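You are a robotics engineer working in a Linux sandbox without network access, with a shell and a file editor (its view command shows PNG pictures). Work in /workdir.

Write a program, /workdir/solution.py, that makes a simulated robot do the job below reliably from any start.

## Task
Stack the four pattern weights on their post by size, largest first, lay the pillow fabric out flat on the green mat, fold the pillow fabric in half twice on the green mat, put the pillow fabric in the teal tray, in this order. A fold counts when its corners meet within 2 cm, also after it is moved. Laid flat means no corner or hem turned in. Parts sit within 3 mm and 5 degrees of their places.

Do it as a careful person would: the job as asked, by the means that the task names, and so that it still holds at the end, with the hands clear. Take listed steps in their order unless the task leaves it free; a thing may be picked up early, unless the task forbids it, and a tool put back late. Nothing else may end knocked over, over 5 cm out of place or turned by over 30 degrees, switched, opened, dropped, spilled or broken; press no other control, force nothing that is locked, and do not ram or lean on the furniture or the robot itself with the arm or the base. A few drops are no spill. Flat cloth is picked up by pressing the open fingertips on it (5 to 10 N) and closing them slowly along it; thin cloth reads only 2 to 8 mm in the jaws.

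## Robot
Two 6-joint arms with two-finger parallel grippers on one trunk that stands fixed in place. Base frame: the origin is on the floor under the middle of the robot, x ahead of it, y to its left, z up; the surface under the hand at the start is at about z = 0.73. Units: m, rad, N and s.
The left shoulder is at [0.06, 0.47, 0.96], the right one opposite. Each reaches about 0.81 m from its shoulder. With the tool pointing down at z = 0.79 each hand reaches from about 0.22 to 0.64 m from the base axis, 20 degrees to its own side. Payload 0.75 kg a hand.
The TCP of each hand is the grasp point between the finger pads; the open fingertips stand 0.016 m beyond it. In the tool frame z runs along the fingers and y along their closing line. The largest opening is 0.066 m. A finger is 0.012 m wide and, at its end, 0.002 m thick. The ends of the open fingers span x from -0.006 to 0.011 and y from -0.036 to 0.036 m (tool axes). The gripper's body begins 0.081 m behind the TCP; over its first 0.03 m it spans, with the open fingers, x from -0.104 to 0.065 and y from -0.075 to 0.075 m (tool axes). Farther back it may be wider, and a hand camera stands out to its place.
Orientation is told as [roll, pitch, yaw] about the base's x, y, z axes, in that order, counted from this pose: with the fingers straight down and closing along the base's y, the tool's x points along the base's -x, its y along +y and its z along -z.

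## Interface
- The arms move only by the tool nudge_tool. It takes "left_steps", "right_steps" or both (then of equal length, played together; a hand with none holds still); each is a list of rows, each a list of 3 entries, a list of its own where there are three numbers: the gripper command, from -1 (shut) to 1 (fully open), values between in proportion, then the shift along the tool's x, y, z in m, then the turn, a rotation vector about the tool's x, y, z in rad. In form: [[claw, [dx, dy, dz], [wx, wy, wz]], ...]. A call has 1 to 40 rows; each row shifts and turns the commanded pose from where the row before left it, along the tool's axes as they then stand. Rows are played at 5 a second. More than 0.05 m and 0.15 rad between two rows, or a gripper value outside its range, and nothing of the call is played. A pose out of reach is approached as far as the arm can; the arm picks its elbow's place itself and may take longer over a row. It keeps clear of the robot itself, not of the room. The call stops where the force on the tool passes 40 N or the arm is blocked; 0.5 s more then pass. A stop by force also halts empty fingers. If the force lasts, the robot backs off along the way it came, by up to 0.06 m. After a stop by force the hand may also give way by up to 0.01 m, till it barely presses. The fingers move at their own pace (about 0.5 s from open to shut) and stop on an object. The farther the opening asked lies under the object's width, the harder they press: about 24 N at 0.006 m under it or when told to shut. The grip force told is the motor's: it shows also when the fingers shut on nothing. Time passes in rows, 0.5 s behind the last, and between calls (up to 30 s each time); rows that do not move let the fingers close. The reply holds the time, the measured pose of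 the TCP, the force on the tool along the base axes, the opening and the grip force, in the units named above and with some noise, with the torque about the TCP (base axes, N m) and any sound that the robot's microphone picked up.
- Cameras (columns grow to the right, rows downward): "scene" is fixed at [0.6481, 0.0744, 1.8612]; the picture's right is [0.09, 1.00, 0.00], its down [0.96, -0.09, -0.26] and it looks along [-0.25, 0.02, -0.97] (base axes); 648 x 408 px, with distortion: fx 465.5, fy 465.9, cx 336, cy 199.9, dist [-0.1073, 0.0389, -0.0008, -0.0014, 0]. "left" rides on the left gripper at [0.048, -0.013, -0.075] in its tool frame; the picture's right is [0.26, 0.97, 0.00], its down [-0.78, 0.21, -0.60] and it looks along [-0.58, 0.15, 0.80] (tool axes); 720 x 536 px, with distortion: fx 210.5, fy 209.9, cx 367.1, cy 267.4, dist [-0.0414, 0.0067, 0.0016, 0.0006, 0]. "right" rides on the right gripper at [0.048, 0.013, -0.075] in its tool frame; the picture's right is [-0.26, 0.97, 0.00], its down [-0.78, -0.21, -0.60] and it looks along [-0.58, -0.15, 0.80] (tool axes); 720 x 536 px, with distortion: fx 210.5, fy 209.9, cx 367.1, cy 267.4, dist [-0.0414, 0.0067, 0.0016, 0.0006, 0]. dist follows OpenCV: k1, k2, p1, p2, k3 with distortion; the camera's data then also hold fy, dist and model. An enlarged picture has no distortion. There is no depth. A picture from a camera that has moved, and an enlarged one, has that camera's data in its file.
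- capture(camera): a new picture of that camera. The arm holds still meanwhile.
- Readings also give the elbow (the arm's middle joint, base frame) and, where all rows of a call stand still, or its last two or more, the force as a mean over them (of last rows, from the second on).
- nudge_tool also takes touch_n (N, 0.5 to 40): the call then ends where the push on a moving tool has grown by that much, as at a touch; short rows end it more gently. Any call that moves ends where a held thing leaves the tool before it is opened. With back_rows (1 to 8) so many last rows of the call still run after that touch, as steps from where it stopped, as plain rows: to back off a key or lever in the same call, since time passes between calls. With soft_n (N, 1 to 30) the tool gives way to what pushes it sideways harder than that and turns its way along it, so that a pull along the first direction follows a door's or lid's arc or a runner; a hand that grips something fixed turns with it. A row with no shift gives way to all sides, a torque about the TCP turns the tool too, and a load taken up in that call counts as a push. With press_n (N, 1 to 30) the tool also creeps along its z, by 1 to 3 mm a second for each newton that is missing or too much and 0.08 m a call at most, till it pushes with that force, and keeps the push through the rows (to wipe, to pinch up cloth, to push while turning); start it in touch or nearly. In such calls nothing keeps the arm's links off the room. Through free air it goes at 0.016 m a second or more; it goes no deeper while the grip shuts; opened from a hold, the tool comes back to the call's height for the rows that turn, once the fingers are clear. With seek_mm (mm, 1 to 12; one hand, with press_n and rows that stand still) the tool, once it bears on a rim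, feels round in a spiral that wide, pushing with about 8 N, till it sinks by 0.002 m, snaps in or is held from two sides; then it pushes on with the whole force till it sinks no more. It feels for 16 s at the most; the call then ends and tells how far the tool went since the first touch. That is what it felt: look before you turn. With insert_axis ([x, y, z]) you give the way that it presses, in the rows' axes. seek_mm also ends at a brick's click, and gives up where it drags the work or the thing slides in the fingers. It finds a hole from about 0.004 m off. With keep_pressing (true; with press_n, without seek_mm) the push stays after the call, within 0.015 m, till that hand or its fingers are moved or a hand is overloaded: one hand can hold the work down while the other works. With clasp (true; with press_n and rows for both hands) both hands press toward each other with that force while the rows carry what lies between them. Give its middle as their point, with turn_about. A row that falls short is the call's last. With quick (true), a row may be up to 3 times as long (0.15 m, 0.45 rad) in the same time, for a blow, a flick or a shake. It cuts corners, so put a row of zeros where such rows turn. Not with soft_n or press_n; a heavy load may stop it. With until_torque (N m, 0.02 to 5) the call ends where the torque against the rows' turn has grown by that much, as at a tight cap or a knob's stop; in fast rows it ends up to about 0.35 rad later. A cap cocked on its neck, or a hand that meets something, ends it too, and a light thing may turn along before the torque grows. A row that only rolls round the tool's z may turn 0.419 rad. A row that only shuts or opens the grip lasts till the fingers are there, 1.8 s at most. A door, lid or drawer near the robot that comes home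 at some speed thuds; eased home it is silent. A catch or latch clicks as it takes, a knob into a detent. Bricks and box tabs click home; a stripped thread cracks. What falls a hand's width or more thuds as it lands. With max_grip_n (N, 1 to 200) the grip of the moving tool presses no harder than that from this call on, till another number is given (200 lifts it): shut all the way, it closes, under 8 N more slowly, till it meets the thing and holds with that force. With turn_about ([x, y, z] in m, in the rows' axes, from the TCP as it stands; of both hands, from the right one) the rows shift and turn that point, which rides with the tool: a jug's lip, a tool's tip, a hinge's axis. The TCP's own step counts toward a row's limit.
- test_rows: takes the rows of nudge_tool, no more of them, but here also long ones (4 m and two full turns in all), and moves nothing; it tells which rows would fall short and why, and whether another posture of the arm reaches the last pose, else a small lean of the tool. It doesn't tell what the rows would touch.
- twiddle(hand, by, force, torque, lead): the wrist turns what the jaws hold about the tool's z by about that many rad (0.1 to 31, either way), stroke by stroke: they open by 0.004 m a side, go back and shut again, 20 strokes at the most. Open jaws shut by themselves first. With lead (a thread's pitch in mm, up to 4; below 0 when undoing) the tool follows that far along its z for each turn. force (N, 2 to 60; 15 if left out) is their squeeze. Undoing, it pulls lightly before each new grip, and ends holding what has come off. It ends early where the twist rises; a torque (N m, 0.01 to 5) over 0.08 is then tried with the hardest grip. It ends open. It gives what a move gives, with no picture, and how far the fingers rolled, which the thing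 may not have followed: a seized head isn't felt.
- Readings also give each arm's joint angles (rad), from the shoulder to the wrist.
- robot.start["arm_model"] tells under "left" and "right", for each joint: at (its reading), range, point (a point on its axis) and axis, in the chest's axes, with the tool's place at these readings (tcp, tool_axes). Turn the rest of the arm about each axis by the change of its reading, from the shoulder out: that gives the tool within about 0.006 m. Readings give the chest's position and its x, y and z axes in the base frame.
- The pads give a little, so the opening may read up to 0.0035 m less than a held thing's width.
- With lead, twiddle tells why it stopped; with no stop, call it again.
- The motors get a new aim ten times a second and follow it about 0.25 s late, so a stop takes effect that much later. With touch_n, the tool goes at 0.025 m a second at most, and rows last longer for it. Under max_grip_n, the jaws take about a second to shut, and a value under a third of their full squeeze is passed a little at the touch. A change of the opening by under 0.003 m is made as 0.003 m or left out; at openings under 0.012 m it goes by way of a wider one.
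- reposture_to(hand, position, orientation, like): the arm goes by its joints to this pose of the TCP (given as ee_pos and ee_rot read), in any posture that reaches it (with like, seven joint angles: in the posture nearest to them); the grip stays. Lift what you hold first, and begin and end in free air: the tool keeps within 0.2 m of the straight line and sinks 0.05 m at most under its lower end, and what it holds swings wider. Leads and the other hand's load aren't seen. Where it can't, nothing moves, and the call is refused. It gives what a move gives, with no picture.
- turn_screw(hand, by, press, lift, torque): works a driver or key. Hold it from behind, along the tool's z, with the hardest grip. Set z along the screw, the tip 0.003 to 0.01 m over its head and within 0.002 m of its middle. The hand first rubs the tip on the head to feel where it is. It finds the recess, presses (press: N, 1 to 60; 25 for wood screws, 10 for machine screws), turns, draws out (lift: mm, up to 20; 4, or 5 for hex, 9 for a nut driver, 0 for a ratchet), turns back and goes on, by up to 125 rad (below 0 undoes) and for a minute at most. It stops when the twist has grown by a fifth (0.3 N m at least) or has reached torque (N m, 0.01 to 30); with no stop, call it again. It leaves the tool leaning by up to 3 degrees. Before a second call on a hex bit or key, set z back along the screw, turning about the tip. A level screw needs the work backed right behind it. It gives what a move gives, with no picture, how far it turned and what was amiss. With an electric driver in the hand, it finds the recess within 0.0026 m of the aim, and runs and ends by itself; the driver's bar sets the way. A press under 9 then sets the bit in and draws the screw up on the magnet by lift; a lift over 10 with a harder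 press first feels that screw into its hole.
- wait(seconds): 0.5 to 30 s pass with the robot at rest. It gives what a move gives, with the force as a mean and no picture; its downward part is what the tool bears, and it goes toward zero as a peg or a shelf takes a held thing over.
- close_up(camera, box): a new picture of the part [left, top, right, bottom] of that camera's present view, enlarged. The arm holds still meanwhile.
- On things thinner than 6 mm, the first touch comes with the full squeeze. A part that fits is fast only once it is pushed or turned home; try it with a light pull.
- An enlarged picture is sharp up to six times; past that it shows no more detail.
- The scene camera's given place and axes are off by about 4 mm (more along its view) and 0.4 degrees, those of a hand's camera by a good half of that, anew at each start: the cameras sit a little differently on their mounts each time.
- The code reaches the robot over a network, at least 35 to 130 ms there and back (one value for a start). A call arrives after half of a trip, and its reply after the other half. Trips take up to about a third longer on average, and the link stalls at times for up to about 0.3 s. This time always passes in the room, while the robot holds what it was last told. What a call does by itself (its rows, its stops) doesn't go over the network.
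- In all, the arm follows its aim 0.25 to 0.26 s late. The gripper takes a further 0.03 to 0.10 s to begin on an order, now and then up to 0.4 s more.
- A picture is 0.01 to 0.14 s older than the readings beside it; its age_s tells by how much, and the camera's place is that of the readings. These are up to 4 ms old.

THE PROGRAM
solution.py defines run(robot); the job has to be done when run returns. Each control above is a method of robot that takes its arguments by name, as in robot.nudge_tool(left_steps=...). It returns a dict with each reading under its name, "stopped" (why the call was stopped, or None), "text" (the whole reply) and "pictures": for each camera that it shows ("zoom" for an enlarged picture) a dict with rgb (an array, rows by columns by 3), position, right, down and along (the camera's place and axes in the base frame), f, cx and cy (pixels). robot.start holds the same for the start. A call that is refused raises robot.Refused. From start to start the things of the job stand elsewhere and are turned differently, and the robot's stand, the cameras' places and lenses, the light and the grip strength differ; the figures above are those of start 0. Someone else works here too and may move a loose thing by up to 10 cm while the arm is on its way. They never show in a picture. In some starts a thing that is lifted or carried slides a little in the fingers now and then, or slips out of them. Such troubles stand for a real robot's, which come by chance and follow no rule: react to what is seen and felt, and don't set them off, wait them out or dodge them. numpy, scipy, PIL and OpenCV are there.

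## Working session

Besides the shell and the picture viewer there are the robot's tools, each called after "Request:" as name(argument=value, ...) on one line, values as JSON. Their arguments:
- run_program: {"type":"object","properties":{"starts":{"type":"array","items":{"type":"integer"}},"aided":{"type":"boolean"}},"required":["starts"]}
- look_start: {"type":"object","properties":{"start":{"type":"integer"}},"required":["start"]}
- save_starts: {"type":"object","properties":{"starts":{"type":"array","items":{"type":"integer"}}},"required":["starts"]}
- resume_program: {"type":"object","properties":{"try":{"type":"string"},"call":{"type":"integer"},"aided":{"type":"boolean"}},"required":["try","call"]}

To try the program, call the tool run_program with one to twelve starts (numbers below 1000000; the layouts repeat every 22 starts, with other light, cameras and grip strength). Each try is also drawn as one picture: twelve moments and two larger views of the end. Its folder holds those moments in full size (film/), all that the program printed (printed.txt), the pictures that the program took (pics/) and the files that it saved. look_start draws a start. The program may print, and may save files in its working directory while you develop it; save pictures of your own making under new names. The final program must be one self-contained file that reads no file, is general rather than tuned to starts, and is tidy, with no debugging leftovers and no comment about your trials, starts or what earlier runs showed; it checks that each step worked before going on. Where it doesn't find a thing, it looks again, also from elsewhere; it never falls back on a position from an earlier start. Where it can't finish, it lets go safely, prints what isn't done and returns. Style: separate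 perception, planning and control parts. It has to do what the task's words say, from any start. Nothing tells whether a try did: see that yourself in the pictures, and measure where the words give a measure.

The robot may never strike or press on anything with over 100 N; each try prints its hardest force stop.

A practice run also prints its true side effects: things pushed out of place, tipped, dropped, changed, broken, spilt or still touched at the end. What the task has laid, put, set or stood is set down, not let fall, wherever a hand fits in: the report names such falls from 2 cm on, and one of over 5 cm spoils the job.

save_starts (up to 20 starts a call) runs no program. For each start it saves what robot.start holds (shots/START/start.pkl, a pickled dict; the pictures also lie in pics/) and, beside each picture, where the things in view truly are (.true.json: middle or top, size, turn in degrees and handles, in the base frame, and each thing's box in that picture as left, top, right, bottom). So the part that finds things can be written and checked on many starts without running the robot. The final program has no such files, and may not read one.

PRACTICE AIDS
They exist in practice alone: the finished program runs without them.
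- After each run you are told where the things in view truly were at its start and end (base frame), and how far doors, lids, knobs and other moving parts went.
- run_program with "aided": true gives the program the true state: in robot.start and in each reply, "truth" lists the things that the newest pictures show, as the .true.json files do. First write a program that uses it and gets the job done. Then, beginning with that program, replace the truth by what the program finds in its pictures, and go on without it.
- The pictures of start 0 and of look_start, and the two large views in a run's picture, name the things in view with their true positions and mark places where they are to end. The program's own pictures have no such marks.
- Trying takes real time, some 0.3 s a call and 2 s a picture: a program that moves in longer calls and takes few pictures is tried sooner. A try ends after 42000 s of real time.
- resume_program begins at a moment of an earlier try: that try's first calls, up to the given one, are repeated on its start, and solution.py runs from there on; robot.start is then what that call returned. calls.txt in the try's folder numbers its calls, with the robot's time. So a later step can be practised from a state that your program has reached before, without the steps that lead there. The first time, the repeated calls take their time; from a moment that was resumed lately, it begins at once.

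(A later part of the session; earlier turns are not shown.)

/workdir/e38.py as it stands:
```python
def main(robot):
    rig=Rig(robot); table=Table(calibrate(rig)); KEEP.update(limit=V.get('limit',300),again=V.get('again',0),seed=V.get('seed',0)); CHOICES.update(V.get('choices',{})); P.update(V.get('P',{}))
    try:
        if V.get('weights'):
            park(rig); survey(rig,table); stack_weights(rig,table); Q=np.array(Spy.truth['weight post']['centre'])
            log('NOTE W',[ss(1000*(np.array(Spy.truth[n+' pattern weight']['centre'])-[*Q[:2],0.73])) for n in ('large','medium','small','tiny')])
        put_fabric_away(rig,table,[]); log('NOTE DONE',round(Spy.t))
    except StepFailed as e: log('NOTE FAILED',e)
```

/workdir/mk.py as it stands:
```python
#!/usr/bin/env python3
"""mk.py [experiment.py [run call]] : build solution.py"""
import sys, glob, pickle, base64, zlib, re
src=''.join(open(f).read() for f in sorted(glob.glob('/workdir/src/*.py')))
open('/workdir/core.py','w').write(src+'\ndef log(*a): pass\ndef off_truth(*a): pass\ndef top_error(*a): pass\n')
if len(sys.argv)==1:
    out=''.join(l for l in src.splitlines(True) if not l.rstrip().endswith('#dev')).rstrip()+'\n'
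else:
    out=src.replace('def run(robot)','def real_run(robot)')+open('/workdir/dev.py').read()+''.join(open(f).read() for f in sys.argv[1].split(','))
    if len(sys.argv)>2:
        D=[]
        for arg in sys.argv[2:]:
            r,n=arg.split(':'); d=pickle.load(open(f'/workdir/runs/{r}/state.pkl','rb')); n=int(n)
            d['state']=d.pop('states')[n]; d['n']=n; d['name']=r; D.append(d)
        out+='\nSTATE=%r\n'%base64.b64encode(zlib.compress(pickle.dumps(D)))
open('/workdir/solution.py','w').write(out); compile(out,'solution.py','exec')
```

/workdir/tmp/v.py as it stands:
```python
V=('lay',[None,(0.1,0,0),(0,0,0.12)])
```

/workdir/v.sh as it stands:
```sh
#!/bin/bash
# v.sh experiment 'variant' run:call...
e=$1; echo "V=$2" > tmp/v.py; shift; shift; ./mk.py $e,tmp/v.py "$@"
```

```bash
cd /workdir && cat src/75_fabric.py src/20_fabric_view.py
```

```text
def look_at_fabric(rig, table):
    """The fabric's silhouette, from an enlarged picture of wherever it lies."""
    for _ in range(3):
        extent = fabric_extent(rig.scene_view())
        if extent is not None:
            top = TopView(rig.scene_view(above(extent.grown(0.05).corners)), extent.middle,
                          length(extent.size) / 2 + 0.05, 0.001, table.floor_at(extent.middle) + 0.003)
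            for patch in fabric_patches(top):
                fab(); log('   seen', round(top.area(patch), 4), Silhouette(top, patch).box)  #dev
                return Silhouette(top, patch)
    raise Mishap("the fabric is not to be seen")


def look_afresh(rig, table):
    """Take the hands out of the way and see how everything stands; tells the fabric's silhouette."""
    park(rig)
    survey(rig, table)
    return look_at_fabric(rig, table)


def take_tip(rig, table, hand, tip, bite, later):
    """Pinch a tip of the fabric after a close look at it; its middle line is to run in another direction later.

    Tells the grip."""
    arm, swing = rig.arms[hand], wrapped(bearing(later) - bearing(tip.inward))
    pose, cost = plan_bite(arm, table, tip, bite, swing)
    if cost > 10:
        raise Mishap("a tip of the fabric is out of reach")
    if not travel(rig, {hand: pose}, bite.opening):
        raise Mishap("a hand was stopped on its way")
    if table.vessel_at(tip.place) == "basket":
        return gather(rig, hand, pose)
    tip, _ = tip_near(rig.hand_view(hand), tip)
    closer, cost = plan_bite(arm, table, tip, bite, swing)
    log('closer', (1000 * (closer.point - pose.point)).round(), round(cost, 2))  #dev
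    return grip_on(tip, pinch(rig, hand, closer if cost < 10 else pose))


def span_of(rig):
    return float(length(rig.goal("left").point - rig.goal("right").point))


def hang_from(rig, hand, place):
    """Lift the fabric clear of everything by one hand, and bring it over a place."""
    arm, start = rig.arms[hand], rig.goal(hand)
    rig.move({hand: [reaching(arm, np.maximum(start.point, above(start.point, 0.15)), facing_of(start)),
                     reaching(arm, above(arm.within(start.point, 0.58), 0.56)),
                     reaching(arm, above(arm.within(place, 0.7), 0.55))]}, speed=0.24, rest=2)


def trail(rig, hand, stations):
    """Trail the fabric from the other hand's side across the mat; stations tell the way gone and the height."""
    hang_from(rig, hand, np.array([0.42, -0.15 * SIDE[hand]]))
    first = rig.goal(hand).point[:2]
    rig.move({hand: [reaching(rig.arms[hand], above(first + (0.0, SIDE[hand] * way), height)) for way, height in stations]})


def set_down(rig, table):
    """Lay whatever fabric the hands hold on the mat, and let go of it."""
    hands = [hand for hand in HANDS if rig.jaws[hand] <= FABRIC_GRIP]
    if len(hands) == 2:
        stations = [held_across(table.mat, -0.05, np.clip(span_of(rig), 0.22, 0.34), height) for height in (0.2, 0.02)]
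        rig.move(plan_carry(rig.arms, table, {hand: facing_of(rig.goal(hand)) for hand in HANDS}, stations))
    elif hands:
        park(rig, [OTHER[hands[0]]])
        trail(rig, hands[0], [(0.0, 0.42), (0.3, 0.1), (0.32, 0.02)])
    if hands:
        let_go(rig, hands, 0.05)


def hold_out(rig, table, spot, grips, way, stations):
    """Carry the held edge of the fabric through stations, as it is to be laid down going ahead (1) or back (-1)."""
    ahead, across = spot.axes.T
    facings = {hand: heading(bearing(-way * ahead - SIDE[hand] * across) + grips[hand].skew) for hand in HANDS}
    carry(rig, table, facings, [held_across(spot, *station) for station in stations], 0.15, rest=2)
    fab()  #dev


def sight_hanging_tip(rig, hand, twist):
    """Turn the hanging fabric, bring its lowest tip to the height of a level hand, and find it; None if it is gone."""
    arm, holder = rig.arms[hand], rig.arms[OTHER[hand]]
    top = rig.goal(OTHER[hand]).point
    region = Rectangle(top[:2], np.full(2, 0.22), bearing(arm.outward(top)))
    rig.move({hand: side_pose(arm, above(top, 0.28), 0.2)}, jaws={hand: FULL_OPENING})
    tip = hanging_tip([rig.hand_view(hand)], region._replace(size=region.size * [0, 1]), (0.01, 0.42))
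    if tip is None:
        return None
    rise = min(TABLE_Z + 0.15 - tip.point[2], TABLE_Z + 0.63 - top[2])
    height = tip.point[2] + rise - TABLE_Z
    facing = heading(bearing(holder.outward(top)) + twist)
    rig.move({OTHER[hand]: reaching(holder, top + rise * UP, facing)}, rest=2)
    views = []
    for aside in (-0.13, 0.22, 0.03):
        rig.move({hand: side_pose(arm, above(top, height + 0.05), 0.15, SIDE[hand] * aside)}, rest=1)
        views.append(rig.hand_view(hand, np.concatenate([above(region.grown(-0.03).corners, height + way)
                                                         for way in (-0.05, 0.04)])))
    return hanging_tip(views, region, (max(height - 0.06, 0.08), height + 0.05))


def take_hanging_corner(rig, hand):
    """Take the lowest corner of the fabric that hangs from the other hand, once it is turned edgeways
    to the jaws. Tells the way from grip to grip."""
    arm, holder, twist = rig.arms[hand], OTHER[hand], 0.0
    clear = side_pose(arm, above(rig.goal(holder).point, 0.28), 0.2)
    rig.swing(hand, clear)
    for tolerance in (0.55, 0.55, 0.7, 0.9, 1.6, 1.6):
        tip = sight_hanging_tip(rig, hand, twist)
        log('NOTE tip', tip_error(rig, hand, tip and tip.point))  #dev
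        if tip is None:
            break
        askew = wrapped(2 * (tip.plane - bearing(arm.outward(tip.point)))) / 2
        log('NOTE', round(np.degrees(askew)))  #dev
        twist = wrapped(2 * (twist - askew)) / 2 if abs(twist - askew) > 2.2 else twist - askew
        if abs(askew) > tolerance:
            continue
        grip = tip.point + HANGING_GRIP.offset[0] * UP
        rig.move({hand: [side_pose(arm, grip, back) for back in (0.09, 0.03)]})
        rig.hand_view(hand)  #dev
        rig.steer(hand, side_pose(arm, grip, -0.016))
        rig.set_jaws({hand: AIR_GRIP}, rows=3)
        log('PINCHED', hand, rig.opening(hand))  #dev
        if rig.opening(hand) > AIR_GRIP + 0.0003:
            chord, grip = span_of(rig), grip + 0.05 * UP
            aslant = grip + (chord - 0.04) * unit([0, SIDE[holder], 1])
            rig.move({hand: side_pose(arm, grip), holder: reaching(rig.arms[holder], aslant, facing_of(rig.goal(holder)))})
            rig.swing(hand, side_pose(arm, grip + 0.02 * UP, lean=0.4))
            return chord
        rig.set_jaws({hand: FULL_OPENING})
        rig.move({hand: side_pose(arm, grip, 0.12)})
    rig.swing(hand, side_pose(arm, clear.point, lean=0.3))
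    raise Mishap("no corner of the fabric hangs free")


def trail_next_corner(rig, table, spot, hand, chord):
    """Trail the fabric away from the robot, and let go with the hand that has no corner.

    Tells the corner for that hand to take, or None."""
    keeper, span = OTHER[hand], np.clip(chord - 0.012, 0.24, 0.44)
    grips = {keeper: HANGING_GRIP, hand: Grip(None, bearing(facing_of(rig.goal(hand))) + SIDE[hand] * np.pi / 2)}
    lane = Rectangle(np.array([0.3, spot.middle[1] / 2]), None, 0.0)
    hold_out(rig, table, lane, grips, 0, [(0.12, span - 0.01, 0.4), (0.0, span, 0.4)])
    hold_out(rig, table, lane, grips, 0, [(0.0, span, 0.37), (0.31, span, 0.09)])
    loosed = above(rig.goal(hand).point, 0.04)
    carry(rig, table, {hand: facing_of(rig.goal(hand))}, [{hand: loosed}])
    let_go(rig, [hand], 0.04)
    park(rig, [hand])
    return next_corner(rig.arms[hand], table, look_at_fabric(rig, table), hem_bite(hand, -1), rig.goal(keeper).point, loosed)


def unfurl(rig, table, spot, hand):
    """Open out the fabric that a hand holds by any point. The other hand takes the corner that hangs lowest,
    and the first one then takes the next corner. Till that gives them a long hem, they go on by turns."""
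    for _ in range(4):
        if Spy.t > KEEP.get('limit', 1e9): raise StepFailed('time')  #dev
        hang_from(rig, hand, np.array([0.44, 0.03 * SIDE[hand]]))
        corner = trail_next_corner(rig, table, spot, hand, take_hanging_corner(rig, OTHER[hand]))
        if corner is None:
            log('NOTE no corner', held_corners(rig))  #dev
            hand = OTHER[hand]
            continue
        log('NOTE', held_corners(rig), which_corner(corner))  #dev
        grip = take_tip(rig, table, hand, corner, hem_bite(hand, -1), np.array([1.0, -SIDE[hand]]))
        seen = lay_out(rig, table, spot, {hand: grip, OTHER[hand]: HANGING_GRIP}, -1, HEM_SPAN + 0.015)
        if seen.is_spread():
            return
        if seen.depth(rig.goal(hand).point) < -0.09:
            hand = OTHER[hand]
        let_go(rig, [OTHER[hand]], 0.04)
        park(rig, [OTHER[hand]])
    raise Mishap("the fabric shows no long hem")


def trail_out(rig, table, spot, grips, way, stations):
    """Hang the fabric up by the long hem in the hands and lower it through stations."""
    carry(rig, table, {hand: facing_of(rig.goal(hand)) for hand in HANDS},
          [{hand: above(rig.goal(hand).point, 0.14) for hand in HANDS}])
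    hold_out(rig, table, spot, grips, way, [(0.0, stations[0][1] - 0.005, 0.38), stations[0]])
    hold_out(rig, table, spot, grips, way, stations[1:])


def lay_out(rig, table, spot, grips, way, span=HEM_SPAN):
    """Lay the fabric on its spot by the long hem in the hands, going ahead (1) or back (-1), and let go
    if it has spread. Tells its silhouette before that."""
    trail_out(rig, table, spot, grips, way, [(way * (0.14 - short), span, height) for short, height in landing(0.3, 0.024)])
    seen = look_at_fabric(rig, table)
    log('NOTE dis', round(1000 * seen.disorder(-way)), *map(which_corner, seen.hem(-way).values()))  #dev
    if seen.is_spread():
        unpinch(rig, table, grips, hem_corners(*spot.corners[list(Silhouette.HEMS[way])], way))
    return seen


def take_hem(rig, table, spot, seen, way):
    """Take the far (1) or the near (-1) hem by both its ends; tells the grips."""
    ahead, across = spot.axes.T
    grips = {}
    for hand, corner in seen.hem(way).items():
        grips[hand] = take_tip(rig, table, hand, corner, hem_bite(hand, way), -way * ahead - SIDE[hand] * across)
        if len(grips) == 1:
            rig.move({hand: shifted(rig.goal(hand), -0.03 * SIDE[hand] * across)})
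    log('grips', grips)  #dev
    return grips


def smooth(rig, table, seen):
    """Stretch slack lines and rub turned-in corners open, each once at most; tells the fabric's silhouette."""
    done = []
    while seen.is_spread():
        gaps(); log('NOTE', ''.join('xo'[int(o)] for o in seen.open_corners()), round(1000 * seen.deepest_dent()), round(1000 * table.mat.depth(seen.rim).min()))  #dev
        opened = seen.open_corners()
        slack = [line for line in (*seen.HEMS.values(), *seen.DIAGONALS)
                 if line not in done and seen.shortfall(line) > 0.012 and opened[list(line)].all()]
        tucked = [index for index in range(4) if index not in done and not opened[index]]
        if seen.worst_shortfall() > 0.04 or opened.sum() < 2:
            break
        if tucked:
            done.append(tucked[0])
            plan = plan_rub(rig.arms, table, seen, tucked[0])
            log('NOTE rub', tucked[0], plan is not None)  #dev
            if plan:
                rub(rig, *plan)
        elif slack and opened.all():
            done.append(max(slack, key=seen.shortfall))
            log('NOTE stretch', *done[-1])  #dev
            stroke(rig, table, plan_stretch(seen, done[-1]))
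        else:
            break
        seen = look_afresh(rig, table)
    return seen


def spread_out(rig, table, tried):
    """Get the fabric to lie flat on the mat, from whatever state it is in.

    Tells its silhouette, and which way it goes askew by itself."""
    way = 1
    for _ in range(8):
        seen = look_afresh(rig, table)
        skew = seen.skew()
        seen, spot = smooth(rig, table, seen), plan_spot(table)
        if table.mat.depth(seen.rim).min() > -0.003 and seen.is_flat():
            return seen, skew
        if Spy.t > KEEP.get('limit', 1e9): raise StepFailed('time')  #dev
        if seen.is_spread():
            way = min((-1, 1), key=lambda option: seen.disorder(option) + 0.005 * (option == way))
            log('NOTE relay', way)  #dev
            if not lay_out(rig, table, spot, take_hem(rig, table, spot, seen, way), way).is_spread():
                raise Mishap("a corner has slipped out")
        else:
            hand, tip = plan_heap_grip(rig.arms, table, seen, tried)
            tried.append(tip.place)
            take_tip(rig, table, hand, tip, HEAP_BITE, tip.inward)
            unfurl(rig, table, spot, hand)
    raise Mishap("the fabric does not lie flat")


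def tint(rgb):
    """How far colours lie from green toward magenta: about 0 for grey, and the same in light and shade."""
    light = np.log(cv2.GaussianBlur(np.float32(rgb), (0, 0), 1.0) + 12)
    return light @ np.float32([1, -2, 1])


def orange_coloured(rgb):
    hue, saturation, _ = hue_saturation_value(rgb)
    return (hue > 5) & (hue < 28) & (saturation > 0.4) & (tint(rgb) > 0.13)


def print_of(rgb):
    """The print's figure: high on its lavender leaves, low on its orange ground."""
    light = np.log(np.float32(rgb) + 12)
    return cv2.GaussianBlur(light[..., 2] - light[..., 0], (0, 0), 1.5)


def fabric_patches(top):
    """The parts of a map that show the orange and lavender print, largest first."""
    _, saturation, value = hue_saturation_value(top.rgb)
    tints, orange = tint(top.rgb), orange_coloured(top.rgb)
    if top.area(orange) < 2e-4:
        return []
    bright = value > 0.4 * np.median(value[orange])
    printed = (tints > np.median(tints[orange]) - 0.27) & (bright | (saturation > 0.35))
    printed &= cv2.dilate(np.uint8(orange & bright), top.disc(0.036)) > 0
    return top.patches(top.opened(top.closed(printed, 0.003), 0.003), 4e-4)


Tip = namedtuple("Tip", "place inward angle")


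def hem_corners(right, left, way):
    """The corners at the ends of a far (1) or a near (-1) hem, by the hand on their side."""
    across = unit(left - right)
    return {hand: Tip(place, unit(way * leftward(across) - SIDE[hand] * across), np.pi / 2)
            for hand, place in (("right", right), ("left", left))}


class Silhouette:
    """The fabric's outline on the table."""

    SPACING = 0.002
    HEMS = {-1: (0, 3), 1: (1, 2)}  # the near and the far one, as lines from a right corner to a left one
    DIAGONALS = ((0, 2), (1, 3))
    OPEN_CORNER = 0.026  # the most bluntness that an open corner shows

    def __init__(self, top, patch):
        self.top = top
        self.area = top.area(patch)
        self.middle = top.places[patch].mean(0)
        rim = ndimage.gaussian_filter1d(top.outline(patch), 1.5, axis=0, mode="wrap")
        run = np.r_[0, np.cumsum(length(np.diff(rim, axis=0)))]
        self.rim = np.stack([np.interp(np.arange(0, run[-1], self.SPACING), run, part) for part in rim.T], -1)
        self.box = Rectangle.around(self.rim)

    def depth(self, place):
        """How far a place lies inside the outline; negative outside."""
        return cv2.pointPolygonTest(np.float32(self.rim), (float(place[0]), float(place[1])), True)

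    def stretch(self, place, distance):
        """The rim from a place on for some way: anticlockwise, or back if the distance is negative."""
        steps = np.arange(int(abs(distance) / self.SPACING) + 1) * int(np.sign(distance))
        return self.rim[(np.argmin(length(self.rim - place)) + steps) % len(self.rim)]

    def tip_at(self, place):
        ahead, behind = (unit(self.stretch(place, way)[-1] - place) for way in (0.045, -0.045))
        angle = (bearing(behind) - bearing(ahead)) % (2 * np.pi)
        return Tip(place, heading(bearing(ahead) + angle / 2), angle)

    def tip_toward(self, direction):
        return self.tip_at(self.rim[np.argmax(self.rim @ direction)])

    def tips(self):
        """The outline's pointed places, anticlockwise."""
        angles = np.array([self.tip_at(place).angle for place in self.rim])
        sharpest = angles == ndimage.minimum_filter1d(angles, 31, mode="wrap")
        return [self.tip_at(place) for place in self.rim[sharpest & (angles < 2.3)]]

    def corners(self):
        """The four outermost tips: near right, far right, far left, near left."""
        return [self.tip_toward(outward) for outward in self.box.diagonals]

    def nearest(self, place):
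        return self.rim[np.argmin(length(self.rim - place[:2]))]

    def rim_toward(self, direction):
        """Where a line from the middle leaves the outline."""
        return self.rim[np.argmax(unit(self.rim - self.middle) @ direction)]

    def hem(self, way):
        """The corners of the far (1) or the near (-1) hem, by the hand on their side."""
        return hem_corners(*(self.corners()[index].place for index in self.HEMS[way]), way)

    def bluntness(self, place, outward):
        """How broad a corner's very end is: a corner that is turned in or under ends in a straight edge."""
        end = self.rim[length(self.rim - place) < 0.05] - place
        ways = heading(bearing(outward) + np.linspace(-0.2, 0.2, 5))
        return max(np.ptp(end[end @ way > (end @ way).max() - 0.003] @ leftward(way)) for way in ways)

    def corner_print(self, index):
        """The print in a corner by the millimetre, from 4 mm inside its hems on; rows run along the long one."""
        hems = [self.stretch(self.corners()[index].place, way * (-1) ** index)[12:] for way in (-0.07, 0.07)]
        axes = np.array([unit(hem[-1] - hem[0]) for hem in hems])
        normals = leftward(axes.T).T
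        meeting = np.linalg.lstsq(normals, np.sum(normals * np.mean(hems, axis=1), axis=1), rcond=None)[0]
        return print_of(self.top.sample(meeting + 0.001 * np.moveaxis(np.mgrid[4:50, 4:50], 0, -1) @ axes))

    def open_corners(self):
        """Which corners lie open. The print is mirrored, so an open corner shows the same figure as another."""
        prints = [self.corner_print(index) for index in range(4)]
        likeness = [max(cv2.matchTemplate(other, own[3:-3, 3:-3], cv2.TM_CCOEFF_NORMED).max()
                        for other in prints if other is not own) for own in prints]
        bluntness = [self.bluntness(corner.place, outward) for corner, outward in zip(self.corners(), self.box.diagonals)]
        return (np.array(likeness) > 0.55) & (np.array(bluntness) < self.OPEN_CORNER)

    def shortfall(self, line):
        """By how much two corners lie nearer to each other than on the flat fabric."""
        flat, corners = Rectangle(self.middle, FABRIC_SIZE, 0.0).corners, self.corners()
        return length(flat[line[0]] - flat[line[1]]) - length(corners[line[0]].place - corners[line[1]].place)

    def worst_shortfall(self):
        return max(self.shortfall((index - 1, index)) for index in range(4))

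    def skew(self):
        """1 if the diagonal from the near right corner is the longer one, or else -1."""
        return 1 if self.shortfall(self.DIAGONALS[0]) < self.shortfall(self.DIAGONALS[1]) else -1

    def disorder(self, way):
        """Zero for a far (1) or near (-1) hem that lies at full length with open corners, and more the worse it lies."""
        line = self.HEMS[way]
        return 0.03 * np.sum(~self.open_corners()[list(line)]) + max(self.shortfall(line) - 0.02, 0)

    def deepest_dent(self):
        """How far the rim falls back behind the straight lines from corner to corner."""
        places = np.array([corner.place for corner in self.corners()])
        return max(-self.depth(place) for place in np.linspace(places, np.roll(places, 1, axis=0), 30).reshape(-1, 2))

    def is_spread(self):
        return self.area > 0.09 and min(map(self.shortfall, self.HEMS.values())) < 0.075

    def is_flat(self):
        return (self.area > 0.972 * FABRIC_SIZE.prod() and self.open_corners().all() and self.deepest_dent() < 0.017
                and self.worst_shortfall() < 0.02)


def tip_near(view, tip, spread=0.022):
    """A tip of the fabric as a closer picture shows it, and whether it lies open; as it was, if it is not to be seen."""
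    top = TopView(view, tip.place, 0.13, 0.001, 0.002)
    for patch in fabric_patches(top)[:1]:
        seen = Silhouette(top, patch)
        near = seen.rim[length(seen.rim - tip.place) < spread]
        if len(near):
            place = near[np.argmin(near @ tip.inward)]
            log('blunt', seen.bluntness(place, -tip.inward))  #dev
            return tip._replace(place=place), seen.bluntness(place, -tip.inward) < seen.OPEN_CORNER
    return tip, False


def upper_corner(top, figure, corner):
    """Where the uppermost layer ends near a corner of the folded fabric, whose long hems run across the table,
    by the figure that the print shows in a corner; None if that figure is not there."""
    edges = sorted(bearing(corner.inward) + np.array([-np.pi / 4, np.pi / 4]), key=lambda edge: abs(np.cos(edge)))
    matches = []
    for skew in np.linspace(-0.3, 0.3, 11):
        places = corner.place + 0.001 * np.moveaxis(np.mgrid[-12:95, -12:95], 0, -1) @ heading(edges + skew)
        scores = cv2.matchTemplate(print_of(top.sample(places))[4:, 4:], figure, cv2.TM_CCOEFF_NORMED)
        matches.append((scores.max(), places[np.unravel_index(np.argmax(scores), scores.shape)]))
    score, place = max(matches, key=lambda match: match[0])
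    log('NOTE ncc', round(float(score), 2), top_error(place))  #dev
    return place if score > 0.65 else None


def fabric_extent(view):
    """A rectangle around the fabric, wherever it is on the table; None if it is not to be seen."""
    top = TopView(view, (0.5, 0.0), 0.75, 0.002, 0.02)
    patches = [patch for patch in fabric_patches(top) if top.area(patch) > 0.004]
    return Rectangle.around(top.outline(patches[0])) if patches else None


# The lowest point of hanging fabric, and the bearing along which the fabric lies flat just above it.
HangingTip = namedtuple("HangingTip", "point plane")


def hanging_tip(views, region, heights):
    """The lowest tip of fabric that hangs over a region, between two heights, as all the pictures
    allow it; None if none hangs there."""
    step = 0.003
    local = np.array(list(product(*(np.arange(-half, half + step / 2, step) for half in region.size / 2))))
    points = np.array([above(region.place(local), height) for height in np.arange(*heights, step)])
    masks = [cv2.erode(cv2.dilate(255 * np.uint8(orange_coloured(view.rgb)), np.ones((13, 13))), np.ones((9, 9)))
             for view in views]
    filled = np.all([view.sample(points, mask) > 127 for view, mask in zip(views, masks)], axis=0)
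    levels = np.nonzero(filled.any(1))[0]
    levels = max(np.split(levels, 1 + np.nonzero(np.diff(levels) * step > 0.025)[0]), key=len)
    if len(levels) * step < 0.015:
        return None
    lowest, body = points[levels[0]][filled[levels[0]]][0], points[filled]
    end = body[(length(body - lowest) < 0.05) & (body[:, 2] < lowest[2] + 0.023), :2]
    middle = body[length(body - lowest) < 0.025, :2].mean(0)
    sights = np.array([bearing(middle - view.pose.point[:2]) for view in views])
    widths = np.ptp(end @ leftward(heading(sights).T), axis=0)
    planes = np.linspace(0, np.pi, 36, endpoint=False)
    misfit = length(0.004 + 0.044 * np.abs(np.sin(planes[:, None] - sights)) - widths)
    return HangingTip(np.r_[middle, lowest[2]], planes[np.argmin(misfit)])
```

```bash
cd /workdir && cat tmp/nt.sh && ./v.sh e38.py "dict(limit=800,again=620,weights=1,choices=dict(swing=[0,1],t1=[0,0.002],bl=[-0.002,0.002,0.005],br=[-0.002,0.002,0.005],inset=[0.014,0.025]))" && grep -n "limit" src/*.py
```

```text
#!/bin/bash
for d in /workdir/runs/$1_start*; do echo "== ${d##*/}"; grep -E "NOTE|PINCH|STOP|GAPS|Trace|Error$2" $d/log.txt | sed -E 's/^\[([0-9]+) [0-9]+s [0-9]+r\] */\1 /; s/NOTE //; s/stopped in row [0-9]+ //; s/; the commanded.*//; s/the held thing left the tool/LT/; s/PINCHED (.)[a-z]+ /P\1/' | cut -c1-150 | tr '\n' '|'; echo; done
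src/30_arm.py:13:        self.limits = np.array(told["range"])[self.JOINTS].T + [[0.025], [-0.025]]
src/30_arm.py:14:        self.limits[0, 2] = self.LEAST_ELBOW_BEND
src/30_arm.py:85:                slopes[:, np.where(step > 0, angles >= self.limits[1], angles <= self.limits[0])] = 0
src/30_arm.py:86:            moved = np.clip(angles + step * min(1, 0.4 / max(np.abs(step).max(), 1e-9)), *self.limits)
src/30_arm.py:94:        lowest = self.limits[1, 1] - 0.025
src/75_fabric.py:154:        if Spy.t > KEEP.get('limit', 1e9): raise StepFailed('time')  #dev
src/75_fabric.py:242:        if Spy.t > KEEP.get('limit', 1e9): raise StepFailed('time')  #dev
```

Request:
run_program(starts=[0,1,2,3,4,5,6,7,8,9,10,11], aided=true)

```text
start 0: the program ran to its end; ended at 849 s after 629 calls; force stops 0; side effects: pillow fabric is still touched; picture: runs/093_start0/film.png
truly, at the start (base frame, m): weight post middle [0.554, -0.252, 0.772], turned 93.0 degrees; large pattern weight middle [0.424, -0.294, 0.744], turned -69.0 degrees; medium pattern weight middle [0.313, -0.263, 0.744], turned -69.0 degrees; small pattern weight middle [0.332, -0.328, 0.744], turned -79.0 degrees; tiny pattern weight middle [0.396, -0.222, 0.744], turned -69.0 degrees; pillow fabric middle [0.685, 0.479, 0.753], its own corners [[0.739, 0.59, 0.745], [0.573, 0.54, 0.739], [0.615, 0.371, 0.739], [0.809, 0.431, 0.747]], 27% lying open; green mat top [0.475, 0.075, 0.73], turned 90.0 degrees; fabric tray top [0.39, 0.48, 0.734], turned -93.0 degrees; pattern weight tray middle [0.369, -0.283, 0.736], turned -69.0 degrees; teal tray middle [0.39, 0.48, 0.75], turned -93.0 degrees
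truly, at the end (base frame, m): weight post middle [0.551, -0.253, 0.772], turned 93.0 degrees; large pattern weight middle [0.55, -0.253, 0.751], turned -69.0 degrees; medium pattern weight middle [0.551, -0.253, 0.765], turned -110.0 degrees; small pattern weight middle [0.55, -0.253, 0.779], turned -79.0 degrees; tiny pattern weight middle [0.551, -0.252, 0.793], turned -118.0 degrees; pillow fabric middle [0.362, 0.131, 0.742], its own corners [[0.324, -0.091, 0.744], [0.426, 0.075, 0.733], [0.313, 0.247, 0.736], [0.384, 0.15, 0.73]], 23% lying open; green mat top [0.475, 0.075, 0.73], turned 90.0 degrees; fabric tray top [0.39, 0.48, 0.734], turned -93.0 degrees; teal tray middle [0.39, 0.48, 0.75], turned -93.0 degrees; pattern weight tray middle [0.369, -0.283, 0.736], turned -69.0 degrees; remnant basket middle [0.687, 0.476, 0.76], turned -74.0 degrees

start 1: the program ran to its end; ended at 984 s after 702 calls; force stops 0; side effects: none; picture: runs/093_start1/film.png
truly, at the start (base frame, m): weight post middle [0.565, -0.33, 0.772], turned -36.0 degrees; large pattern weight middle [0.407, -0.416, 0.744], turned -94.0 degrees; medium pattern weight middle [0.318, -0.342, 0.744], turned -94.0 degrees; small pattern weight middle [0.332, -0.428, 0.744], turned -92.0 degrees; tiny pattern weight middle [0.412, -0.339, 0.744], turned -94.0 degrees; pillow fabric middle [0.647, 0.384, 0.753], its own corners [[0.761, 0.43, 0.745], [0.605, 0.505, 0.739], [0.523, 0.352, 0.739], [0.706, 0.266, 0.747]], 28% lying open; green mat top [0.475, -0.025, 0.73], turned 90.0 degrees; fabric tray top [0.37, 0.328, 0.734], turned -85.0 degrees; pattern weight tray middle [0.362, -0.383, 0.736], turned -94.0 degrees; teal tray middle [0.37, 0.328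, 0.75], turned -85.0 degrees
truly, at the end (base frame, m): weight post middle [0.564, -0.331, 0.772], turned -36.0 degrees; large pattern weight middle [0.564, -0.331, 0.751], turned -91.0 degrees; medium pattern weight middle [0.563, -0.331, 0.765], turned -128.0 degrees; small pattern weight middle [0.563, -0.332, 0.779], turned -126.0 degrees; tiny pattern weight middle [0.563, -0.331, 0.793], turned -147.0 degrees; pillow fabric middle [0.373, 0.343, 0.74], its own corners [[0.319, 0.224, 0.738], [0.328, 0.23, 0.739], [0.28, 0.253, 0.749], [0.308, 0.242, 0.739]], 28% lying open; green mat top [0.475, -0.025, 0.73], turned 90.0 degrees; fabric tray top [0.37, 0.328, 0.734], turned -85.0 degrees; teal tray middle [0.37, 0.328, 0.75], turned -85.0 degrees; pattern weight tray middle [0.362, -0.383, 0.736], turned -94.0 degrees

start 2: the program ran to its end; ended at 889 s after 635 calls; force stops 0; side effects: none; picture: runs/093_start2/film.png
truly, at the start (base frame, m): weight post middle [0.533, -0.404, 0.772], turned 109.0 degrees; large pattern weight middle [0.398, -0.451, 0.744], turned -98.0 degrees; medium pattern weight middle [0.315, -0.371, 0.744], turned -98.0 degrees; small pattern weight middle [0.305, -0.449, 0.744], turned -98.0 degrees; tiny pattern weight middle [0.409, -0.375, 0.744], turned -98.0 degrees; pillow fabric middle [0.696, 0.342, 0.753], its own corners [[0.748, 0.454, 0.745], [0.583, 0.402, 0.739], [0.628, 0.234, 0.739], [0.82, 0.296, 0.747]], 27% lying open; green mat top [0.475, -0.025, 0.73], turned 90.0 degrees; fabric tray top [0.383, 0.321, 0.734], turned -81.0 degrees; pattern weight tray middle [0.356, -0.415, 0.736], turned -98.0 degrees; teal tray middle [0.383, 0.321, 0.75], turned -81.0 degrees
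truly, at the end (base frame, m): weight post middle [0.53, -0.405, 0.772], turned 110.0 degrees; large pattern weight middle [0.53, -0.406, 0.751], turned -97.0 degrees; medium pattern weight middle [0.53, -0.406, 0.765], turned -127.0 degrees; small pattern weight middle [0.53, -0.406, 0.779], turned -120.0 degrees; tiny pattern weight middle [0.53, -0.404, 0.793], turned -141.0 degrees; pillow fabric middle [0.422, 0.113, 0.748], its own corners [[0.433, 0.065, 0.731], [0.493, 0.034, 0.732], [0.344, 0.083, 0.731], [0.376, 0.079, 0.731]], 22% lying open; green mat top [0.475, -0.025, 0.73], turned 90.0 degrees; fabric tray top [0.384, 0.343, 0.734], turned -78.0 degrees; teal tray middle [0.384, 0.343, 0.75], turned -78.0 degrees; pattern weight tray middle [0.356, -0.415, 0.736], turned -98.0 degrees

start 3: the program ran to its end; ended at 803 s after 614 calls; force stops 0; side effects: pillow fabric is still touched; picture: runs/093_start3/film.png
truly, at the start (base frame, m): weight post middle [0.569, -0.28, 0.772], turned -178.0 degrees; large pattern weight middle [0.437, -0.342, 0.744], turned -105.0 degrees; medium pattern weight middle [0.365, -0.253, 0.744], turned -105.0 degrees; small pattern weight middle [0.331, -0.317, 0.744], turned -63.0 degrees; tiny pattern weight middle [0.457, -0.268, 0.744], turned -105.0 degrees; pillow fabric middle [0.679, 0.483, 0.753], its own corners [[0.743, 0.588, 0.745], [0.573, 0.554, 0.739], [0.599, 0.382, 0.739], [0.798, 0.424, 0.747]], 28% lying open; green mat top [0.475, 0.075, 0.73], turned 90.0 degrees; fabric tray top [0.384, 0.413, 0.734], turned -91.0 degrees; teal tray middle [0.384, 0.413, 0.75], turned -91.0 degrees; pattern weight tray middle [0.399, -0.301, 0.736], turned -105.0 degrees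; remnant basket middle [0.681, 0.48, 0.76], turned -80.0 degrees
truly, at the end (base frame, m): weight post middle [0.568, -0.281, 0.772], turned -178.0 degrees; large pattern weight middle [0.568, -0.281, 0.751], turned -105.0 degrees; medium pattern weight middle [0.568, -0.28, 0.765], turned -113.0 degrees; small pattern weight middle [0.568, -0.281, 0.779], turned -53.0 degrees; tiny pattern weight middle [0.568, -0.281, 0.793], turned -121.0 degrees; pillow fabric middle [0.383, -0.026, 0.736], its own corners [[0.554, -0.222, 0.754], [0.387, -0.025, 0.731], [0.291, 0.224, 0.731], [0.305, -0.143, 0.744]], 45% lying open; green mat top [0.475, 0.075, 0.73], turned 90.0 degrees; fabric tray top [0.384, 0.413, 0.734], turned -91.0 degrees; pattern weight tray middle [0.399, -0.301, 0.736], turned -105.0 degrees; teal tray middle [0.384, 0.413, 0.75], turned -91.0 degrees

start 4: the program ran to its end; ended at 809 s after 609 calls; force stops 0; side effects: pillow fabric is still touched; picture: runs/093_start4/film.png
truly, at the start (base frame, m): weight post middle [0.562, -0.352, 0.772], turned 2.0 degrees; large pattern weight middle [0.422, -0.427, 0.744], turned 68.0 degrees; medium pattern weight middle [0.327, -0.363, 0.744], turned -77.0 degrees; small pattern weight middle [0.344, -0.439, 0.744], turned -77.0 degrees; tiny pattern weight middle [0.415, -0.334, 0.744], turned -77.0 degrees; pillow fabric middle [0.63, 0.399, 0.753], its own corners [[0.716, 0.488, 0.745], [0.543, 0.493, 0.739], [0.53, 0.319, 0.739], [0.733, 0.315, 0.747]], 27% lying open; green mat top [0.475, -0.025, 0.73], turned 90.0 degrees; fabric tray top [0.368, 0.356, 0.734], turned -88.0 degrees; teal tray middle [0.368, 0.356, 0.75], turned -88.0 degrees; pattern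 weight tray middle [0.38, -0.39, 0.736], turned -77.0 degrees
truly, at the end (base frame, m): weight post middle [0.557, -0.353, 0.772], turned 2.0 degrees; large pattern weight middle [0.556, -0.354, 0.751], turned 125.0 degrees; medium pattern weight middle [0.556, -0.353, 0.765], turned -32.0 degrees; small pattern weight middle [0.556, -0.354, 0.779], turned -78.0 degrees; tiny pattern weight middle [0.556, -0.352, 0.793], turned -24.0 degrees; pillow fabric middle [0.412, -0.026, 0.751], its own corners [[0.346, 0.109, 0.769], [0.344, 0.087, 0.78], [0.414, -0.174, 0.731], [0.455, -0.153, 0.744]], 18% lying open; green mat top [0.475, -0.025, 0.73], turned 90.0 degrees; fabric tray top [0.368, 0.356, 0.734], turned -88.0 degrees; teal tray middle [0.368, 0.356, 0.75], turned -88.0 degrees; remnant basket middle [0.631, 0.396, 0.76], turned -93.0 degrees; pattern weight tray middle [0.38, -0.39, 0.736], turned -77.0 degrees

start 5: the program ran to its end; ended at 835 s after 623 calls; force stops 0; side effects: none; picture: runs/093_start5/film.png
truly, at the start (base frame, m): weight post middle [0.574, -0.277, 0.772], turned -60.0 degrees; large pattern weight middle [0.427, -0.377, 0.744], turned -82.0 degrees; medium pattern weight middle [0.344, -0.328, 0.744], turned -149.0 degrees; small pattern weight middle [0.337, -0.4, 0.744], turned -82.0 degrees; tiny pattern weight middle [0.419, -0.289, 0.744], turned 31.0 degrees; pillow fabric middle [0.681, 0.433, 0.753], its own corners [[0.752, 0.534, 0.745], [0.58, 0.512, 0.739], [0.595, 0.338, 0.739], [0.795, 0.366, 0.747]], 27% lying open; green mat top [0.475, 0.025, 0.73], turned 90.0 degrees; fabric tray top [0.385, 0.411, 0.734], turned -86.0 degrees; pattern weight tray middle [0.377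, -0.354, 0.736], turned -82.0 degrees
truly, at the end (base frame, m): weight post middle [0.575, -0.28, 0.772], turned -60.0 degrees; large pattern weight middle [0.574, -0.28, 0.751], turned -82.0 degrees; medium pattern weight middle [0.574, -0.28, 0.765], turned -148.0 degrees; small pattern weight middle [0.574, -0.28, 0.779], turned -111.0 degrees; tiny pattern weight middle [0.574, -0.28, 0.793], turned -51.0 degrees; pillow fabric middle [0.519, -0.014, 0.732], its own corners [[0.651, 0.214, 0.747], [0.682, -0.194, 0.731], [0.396, -0.241, 0.731], [0.346, 0.182, 0.731]], 96% lying open; green mat top [0.475, 0.025, 0.73], turned 90.0 degrees; fabric tray top [0.385, 0.411, 0.734], turned -86.0 degrees; pattern weight tray middle [0.377, -0.353, 0.736], turned -82.0 degrees; teal tray middle [0.385, 0.411, 0.75], turned -86.0 degrees

start 6: the program ran to its end; ended at 822 s after 642 calls; force stops 0; side effects: none; picture: runs/093_start6/film.png
truly, at the start (base frame, m): weight post middle [0.544, -0.309, 0.772], turned -153.0 degrees; large pattern weight middle [0.416, -0.442, 0.744], turned -94.0 degrees; medium pattern weight middle [0.328, -0.368, 0.744], turned -94.0 degrees; small pattern weight middle [0.325, -0.454, 0.744], turned -151.0 degrees; tiny pattern weight middle [0.421, -0.365, 0.744], turned -94.0 degrees; pillow fabric middle [0.656, 0.328, 0.753], its own corners [[0.773, 0.368, 0.745], [0.621, 0.451, 0.739], [0.53, 0.303, 0.739], [0.709, 0.207, 0.747]], 27% lying open; green mat top [0.475, -0.025, 0.73], turned 90.0 degrees; fabric tray top [0.366, 0.381, 0.734], turned -96.0 degrees; teal tray middle [0.366, 0.381, 0.75], turned -96.0 degrees; pattern weight tray middle [0.371, -0.409, 0.736], turned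 -94.0 degrees
truly, at the end (base frame, m): weight post middle [0.543, -0.31, 0.772], turned -154.0 degrees; large pattern weight middle [0.542, -0.311, 0.751], turned -94.0 degrees; medium pattern weight middle [0.543, -0.31, 0.765], turned -117.0 degrees; small pattern weight middle [0.543, -0.311, 0.779], turned 169.0 degrees; tiny pattern weight middle [0.544, -0.311, 0.793], turned -117.0 degrees; pillow fabric middle [0.449, -0.054, 0.732], its own corners [[0.274, 0.159, 0.732], [0.313, -0.264, 0.743], [0.61, -0.259, 0.731], [0.576, 0.156, 0.752]], 98% lying open; green mat top [0.475, -0.025, 0.73], turned 90.0 degrees; fabric tray top [0.366, 0.381, 0.734], turned -96.0 degrees; teal tray middle [0.366, 0.381, 0.75], turned -96.0 degrees; pattern weight tray middle [0.371, -0.409, 0.736], turned -94.0 degrees

start 7: the program ran to its end; ended at 853 s after 626 calls; force stops 0; side effects: none; picture: runs/093_start7/film.png
truly, at the start (base frame, m): weight post middle [0.573, -0.366, 0.772], turned 131.0 degrees; large pattern weight middle [0.403, -0.447, 0.744], turned -94.0 degrees; medium pattern weight middle [0.324, -0.37, 0.744], turned 111.0 degrees; small pattern weight middle [0.325, -0.443, 0.744], turned 1.0 degrees; tiny pattern weight middle [0.408, -0.371, 0.744], turned -94.0 degrees; pillow fabric middle [0.65, 0.318, 0.753], its own corners [[0.746, 0.395, 0.745], [0.574, 0.422, 0.739], [0.54, 0.251, 0.739], [0.741, 0.222, 0.747]], 27% lying open; green mat top [0.475, -0.025, 0.73], turned 90.0 degrees; fabric tray top [0.394, 0.366, 0.734], turned -94.0 degrees; pattern weight tray middle [0.358, -0.414, 0.736], turned -94.0 degrees; teal tray middle [0.394, 0.366, 0.75], turned -94.0 degrees; remnant basket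 middle [0.65, 0.315, 0.76], turned -100.0 degrees
truly, at the end (base frame, m): weight post middle [0.572, -0.368, 0.772], turned 131.0 degrees; large pattern weight middle [0.572, -0.368, 0.751], turned -91.0 degrees; medium pattern weight middle [0.571, -0.367, 0.765], turned 78.0 degrees; small pattern weight middle [0.571, -0.368, 0.779], turned 0.0 degrees; tiny pattern weight middle [0.571, -0.367, 0.793], turned -123.0 degrees; pillow fabric middle [0.458, -0.053, 0.732], its own corners [[0.56, -0.262, 0.731], [0.604, 0.137, 0.75], [0.307, 0.166, 0.731], [0.326, -0.266, 0.731]], 93% lying open; green mat top [0.475, -0.025, 0.73], turned 90.0 degrees; fabric tray top [0.394, 0.366, 0.734], turned -94.0 degrees; teal tray middle [0.394, 0.366, 0.75], turned -94.0 degrees; pattern weight tray middle [0.358, -0.414, 0.736], turned -94.0 degrees

start 8: the program ran to its end; ended at 864 s after 621 calls; force stops 0; side effects: pillow fabric is still touched; picture: runs/093_start8/film.png
truly, at the start (base frame, m): weight post middle [0.56, -0.364, 0.772], turned -36.0 degrees; large pattern weight middle [0.422, -0.431, 0.744], turned -90.0 degrees; medium pattern weight middle [0.329, -0.364, 0.744], turned -90.0 degrees; small pattern weight middle [0.329, -0.442, 0.744], turned -90.0 degrees; tiny pattern weight middle [0.407, -0.353, 0.744], turned -172.0 degrees; pillow fabric middle [0.647, 0.311, 0.753], its own corners [[0.718, 0.412, 0.745], [0.546, 0.39, 0.739], [0.56, 0.217, 0.739], [0.761, 0.244, 0.747]], 28% lying open; green mat top [0.475, -0.025, 0.73], turned 90.0 degrees; fabric tray top [0.398, 0.363, 0.734], turned -87.0 degrees; pattern weight tray middle [0.375, -0.401, 0.736], turned -90.0 degrees
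truly, at the end (base frame, m): weight post middle [0.56, -0.364, 0.772], turned -36.0 degrees; large pattern weight middle [0.559, -0.365, 0.751], turned -90.0 degrees; medium pattern weight middle [0.559, -0.364, 0.765], turned -107.0 degrees; small pattern weight middle [0.56, -0.364, 0.779], turned -94.0 degrees; tiny pattern weight middle [0.56, -0.365, 0.793], turned 140.0 degrees; pillow fabric middle [0.587, -0.041, 0.749], its own corners [[0.592, -0.254, 0.731], [0.558, 0.091, 0.735], [0.601, 0.198, 0.825], [0.601, -0.168, 0.737]], 33% lying open; green mat top [0.475, -0.025, 0.73], turned 90.0 degrees; fabric tray top [0.398, 0.363, 0.734], turned -87.0 degrees; remnant basket middle [0.648, 0.309, 0.76], turned -84.0 degrees; teal tray middle [0.398, 0.363, 0.75], turned -87.0 degrees; pattern weight tray middle [0.375, -0.4, 0.736], turned -90.0 degrees

start 9: the program ran to its end; ended at 133 s after 117 calls; force stops 0; side effects: none; picture: runs/093_start9/film.png
truly, at the start (base frame, m): weight post middle [0.588, -0.411, 0.772], turned -172.0 degrees; large pattern weight middle [0.381, -0.424, 0.744], turned 70.0 degrees; medium pattern weight middle [0.339, -0.336, 0.744], turned -109.0 degrees; small pattern weight middle [0.313, -0.41, 0.744], turned -109.0 degrees; tiny pattern weight middle [0.429, -0.358, 0.744], turned -109.0 degrees; pillow fabric middle [0.633, 0.353, 0.753], its own corners [[0.741, 0.412, 0.745], [0.577, 0.468, 0.739], [0.514, 0.306, 0.739], [0.706, 0.242, 0.747]], 27% lying open; green mat top [0.475, -0.025, 0.73], turned 90.0 degrees; fabric tray top [0.367, 0.395, 0.734], turned -91.0 degrees; pattern weight tray middle [0.37, -0.387, 0.736], turned -109.0 degrees
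truly, at the end (base frame, m): weight post middle [0.59, -0.41, 0.772], turned -172.0 degrees; large pattern weight middle [0.591, -0.41, 0.751], turned 70.0 degrees; medium pattern weight middle [0.433, -0.368, 0.758], turned -114.0 degrees; small pattern weight middle [0.313, -0.41, 0.744], turned -109.0 degrees; tiny pattern weight middle [0.43, -0.358, 0.744], turned -109.0 degrees; pillow fabric middle [0.633, 0.353, 0.753], its own corners [[0.741, 0.412, 0.745], [0.577, 0.468, 0.739], [0.514, 0.306, 0.739], [0.706, 0.242, 0.747]], 27% lying open; green mat top [0.475, -0.025, 0.73], turned 90.0 degrees; fabric tray top [0.367, 0.395, 0.734], turned -91.0 degrees; pattern weight tray middle [0.37, -0.387, 0.736], turned -109.0 degrees; teal tray middle [0.367, 0.395, 0.75], turned -91.0 degrees

start 10: the program ran to its end; ended at 813 s after 583 calls; force stops 0; side effects: none; picture: runs/093_start10/film.png
truly, at the start (base frame, m): weight post middle [0.583, -0.274, 0.772], turned 79.0 degrees; large pattern weight middle [0.467, -0.388, 0.744], turned -84.0 degrees; medium pattern weight middle [0.367, -0.329, 0.744], turned -84.0 degrees; small pattern weight middle [0.375, -0.407, 0.744], turned -84.0 degrees; tiny pattern weight middle [0.477, -0.314, 0.744], turned 145.0 degrees; pillow fabric middle [0.664, 0.413, 0.753], its own corners [[0.736, 0.513, 0.745], [0.564, 0.493, 0.739], [0.577, 0.319, 0.739], [0.778, 0.345, 0.747]], 27% lying open; green mat top [0.525, 0.025, 0.73], turned 90.0 degrees; fabric tray top [0.407, 0.382, 0.734], turned -88.0 degrees; teal tray middle [0.407, 0.382, 0.75], turned -88.0 degrees; pattern weight tray middle [0.417, -0.363, 0.736], turned -84.0 degrees
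truly, at the end (base frame, m): weight post middle [0.584, -0.274, 0.772], turned 79.0 degrees; large pattern weight middle [0.583, -0.275, 0.751], turned -84.0 degrees; medium pattern weight middle [0.584, -0.274, 0.765], turned -107.0 degrees; small pattern weight middle [0.583, -0.275, 0.779], turned -116.0 degrees; tiny pattern weight middle [0.584, -0.274, 0.793], turned 158.0 degrees; pillow fabric middle [0.393, 0.005, 0.744], its own corners [[0.529, 0.075, 0.747], [0.357, -0.137, 0.736], [0.472, -0.174, 0.768], [0.391, 0.183, 0.752]], 36% lying open; green mat top [0.525, 0.025, 0.73], turned 90.0 degrees; fabric tray top [0.407, 0.382, 0.734], turned -88.0 degrees; teal tray middle [0.407, 0.382, 0.75], turned -88.0 degrees; pattern weight tray middle [0.417, -0.363, 0.736], turned -84.0 degrees

start 11: the program ran to its end; ended at 648 s after 471 calls; force stops 0; side effects: none; picture: runs/093_start11/film.png
truly, at the start (base frame, m): weight post middle [0.55, -0.311, 0.772], turned -159.0 degrees; large pattern weight middle [0.385, -0.442, 0.744], turned -89.0 degrees; medium pattern weight middle [0.291, -0.375, 0.744], turned -89.0 degrees; small pattern weight middle [0.277, -0.453, 0.744], turned -16.0 degrees; tiny pattern weight middle [0.394, -0.366, 0.744], turned 1.0 degrees; pillow fabric middle [0.659, 0.388, 0.753], its own corners [[0.718, 0.496, 0.745], [0.55, 0.454, 0.739], [0.584, 0.284, 0.739], [0.78, 0.334, 0.747]], 27% lying open; green mat top [0.475, -0.025, 0.73], turned 90.0 degrees; fabric tray top [0.379, 0.34, 0.734], turned -80.0 degrees; pattern weight tray middle [0.338, -0.413, 0.736], turned -89.0 degrees; teal tray middle [0.379, 0.34, 0.75], turned -80.0 degrees
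truly, at the end (base frame, m): weight post middle [0.549, -0.315, 0.772], turned -158.0 degrees; large pattern weight middle [0.549, -0.316, 0.751], turned -88.0 degrees; medium pattern weight middle [0.548, -0.314, 0.765], turned -118.0 degrees; small pattern weight middle [0.549, -0.316, 0.779], turned -12.0 degrees; tiny pattern weight middle [0.549, -0.316, 0.793], turned 2.0 degrees; pillow fabric middle [0.366, 0.335, 0.74], its own corners [[0.455, 0.228, 0.739], [0.437, 0.234, 0.74], [0.418, 0.219, 0.746], [0.45, 0.264, 0.734]], 27% lying open; green mat top [0.475, -0.025, 0.73], turned 90.0 degrees; fabric tray top [0.379, 0.34, 0.734], turned -80.0 degrees; teal tray middle [0.379, 0.34, 0.75], turned -80.0 degrees; pattern weight tray middle [0.337, -0.413, 0.736], turned -89.0 degrees
```

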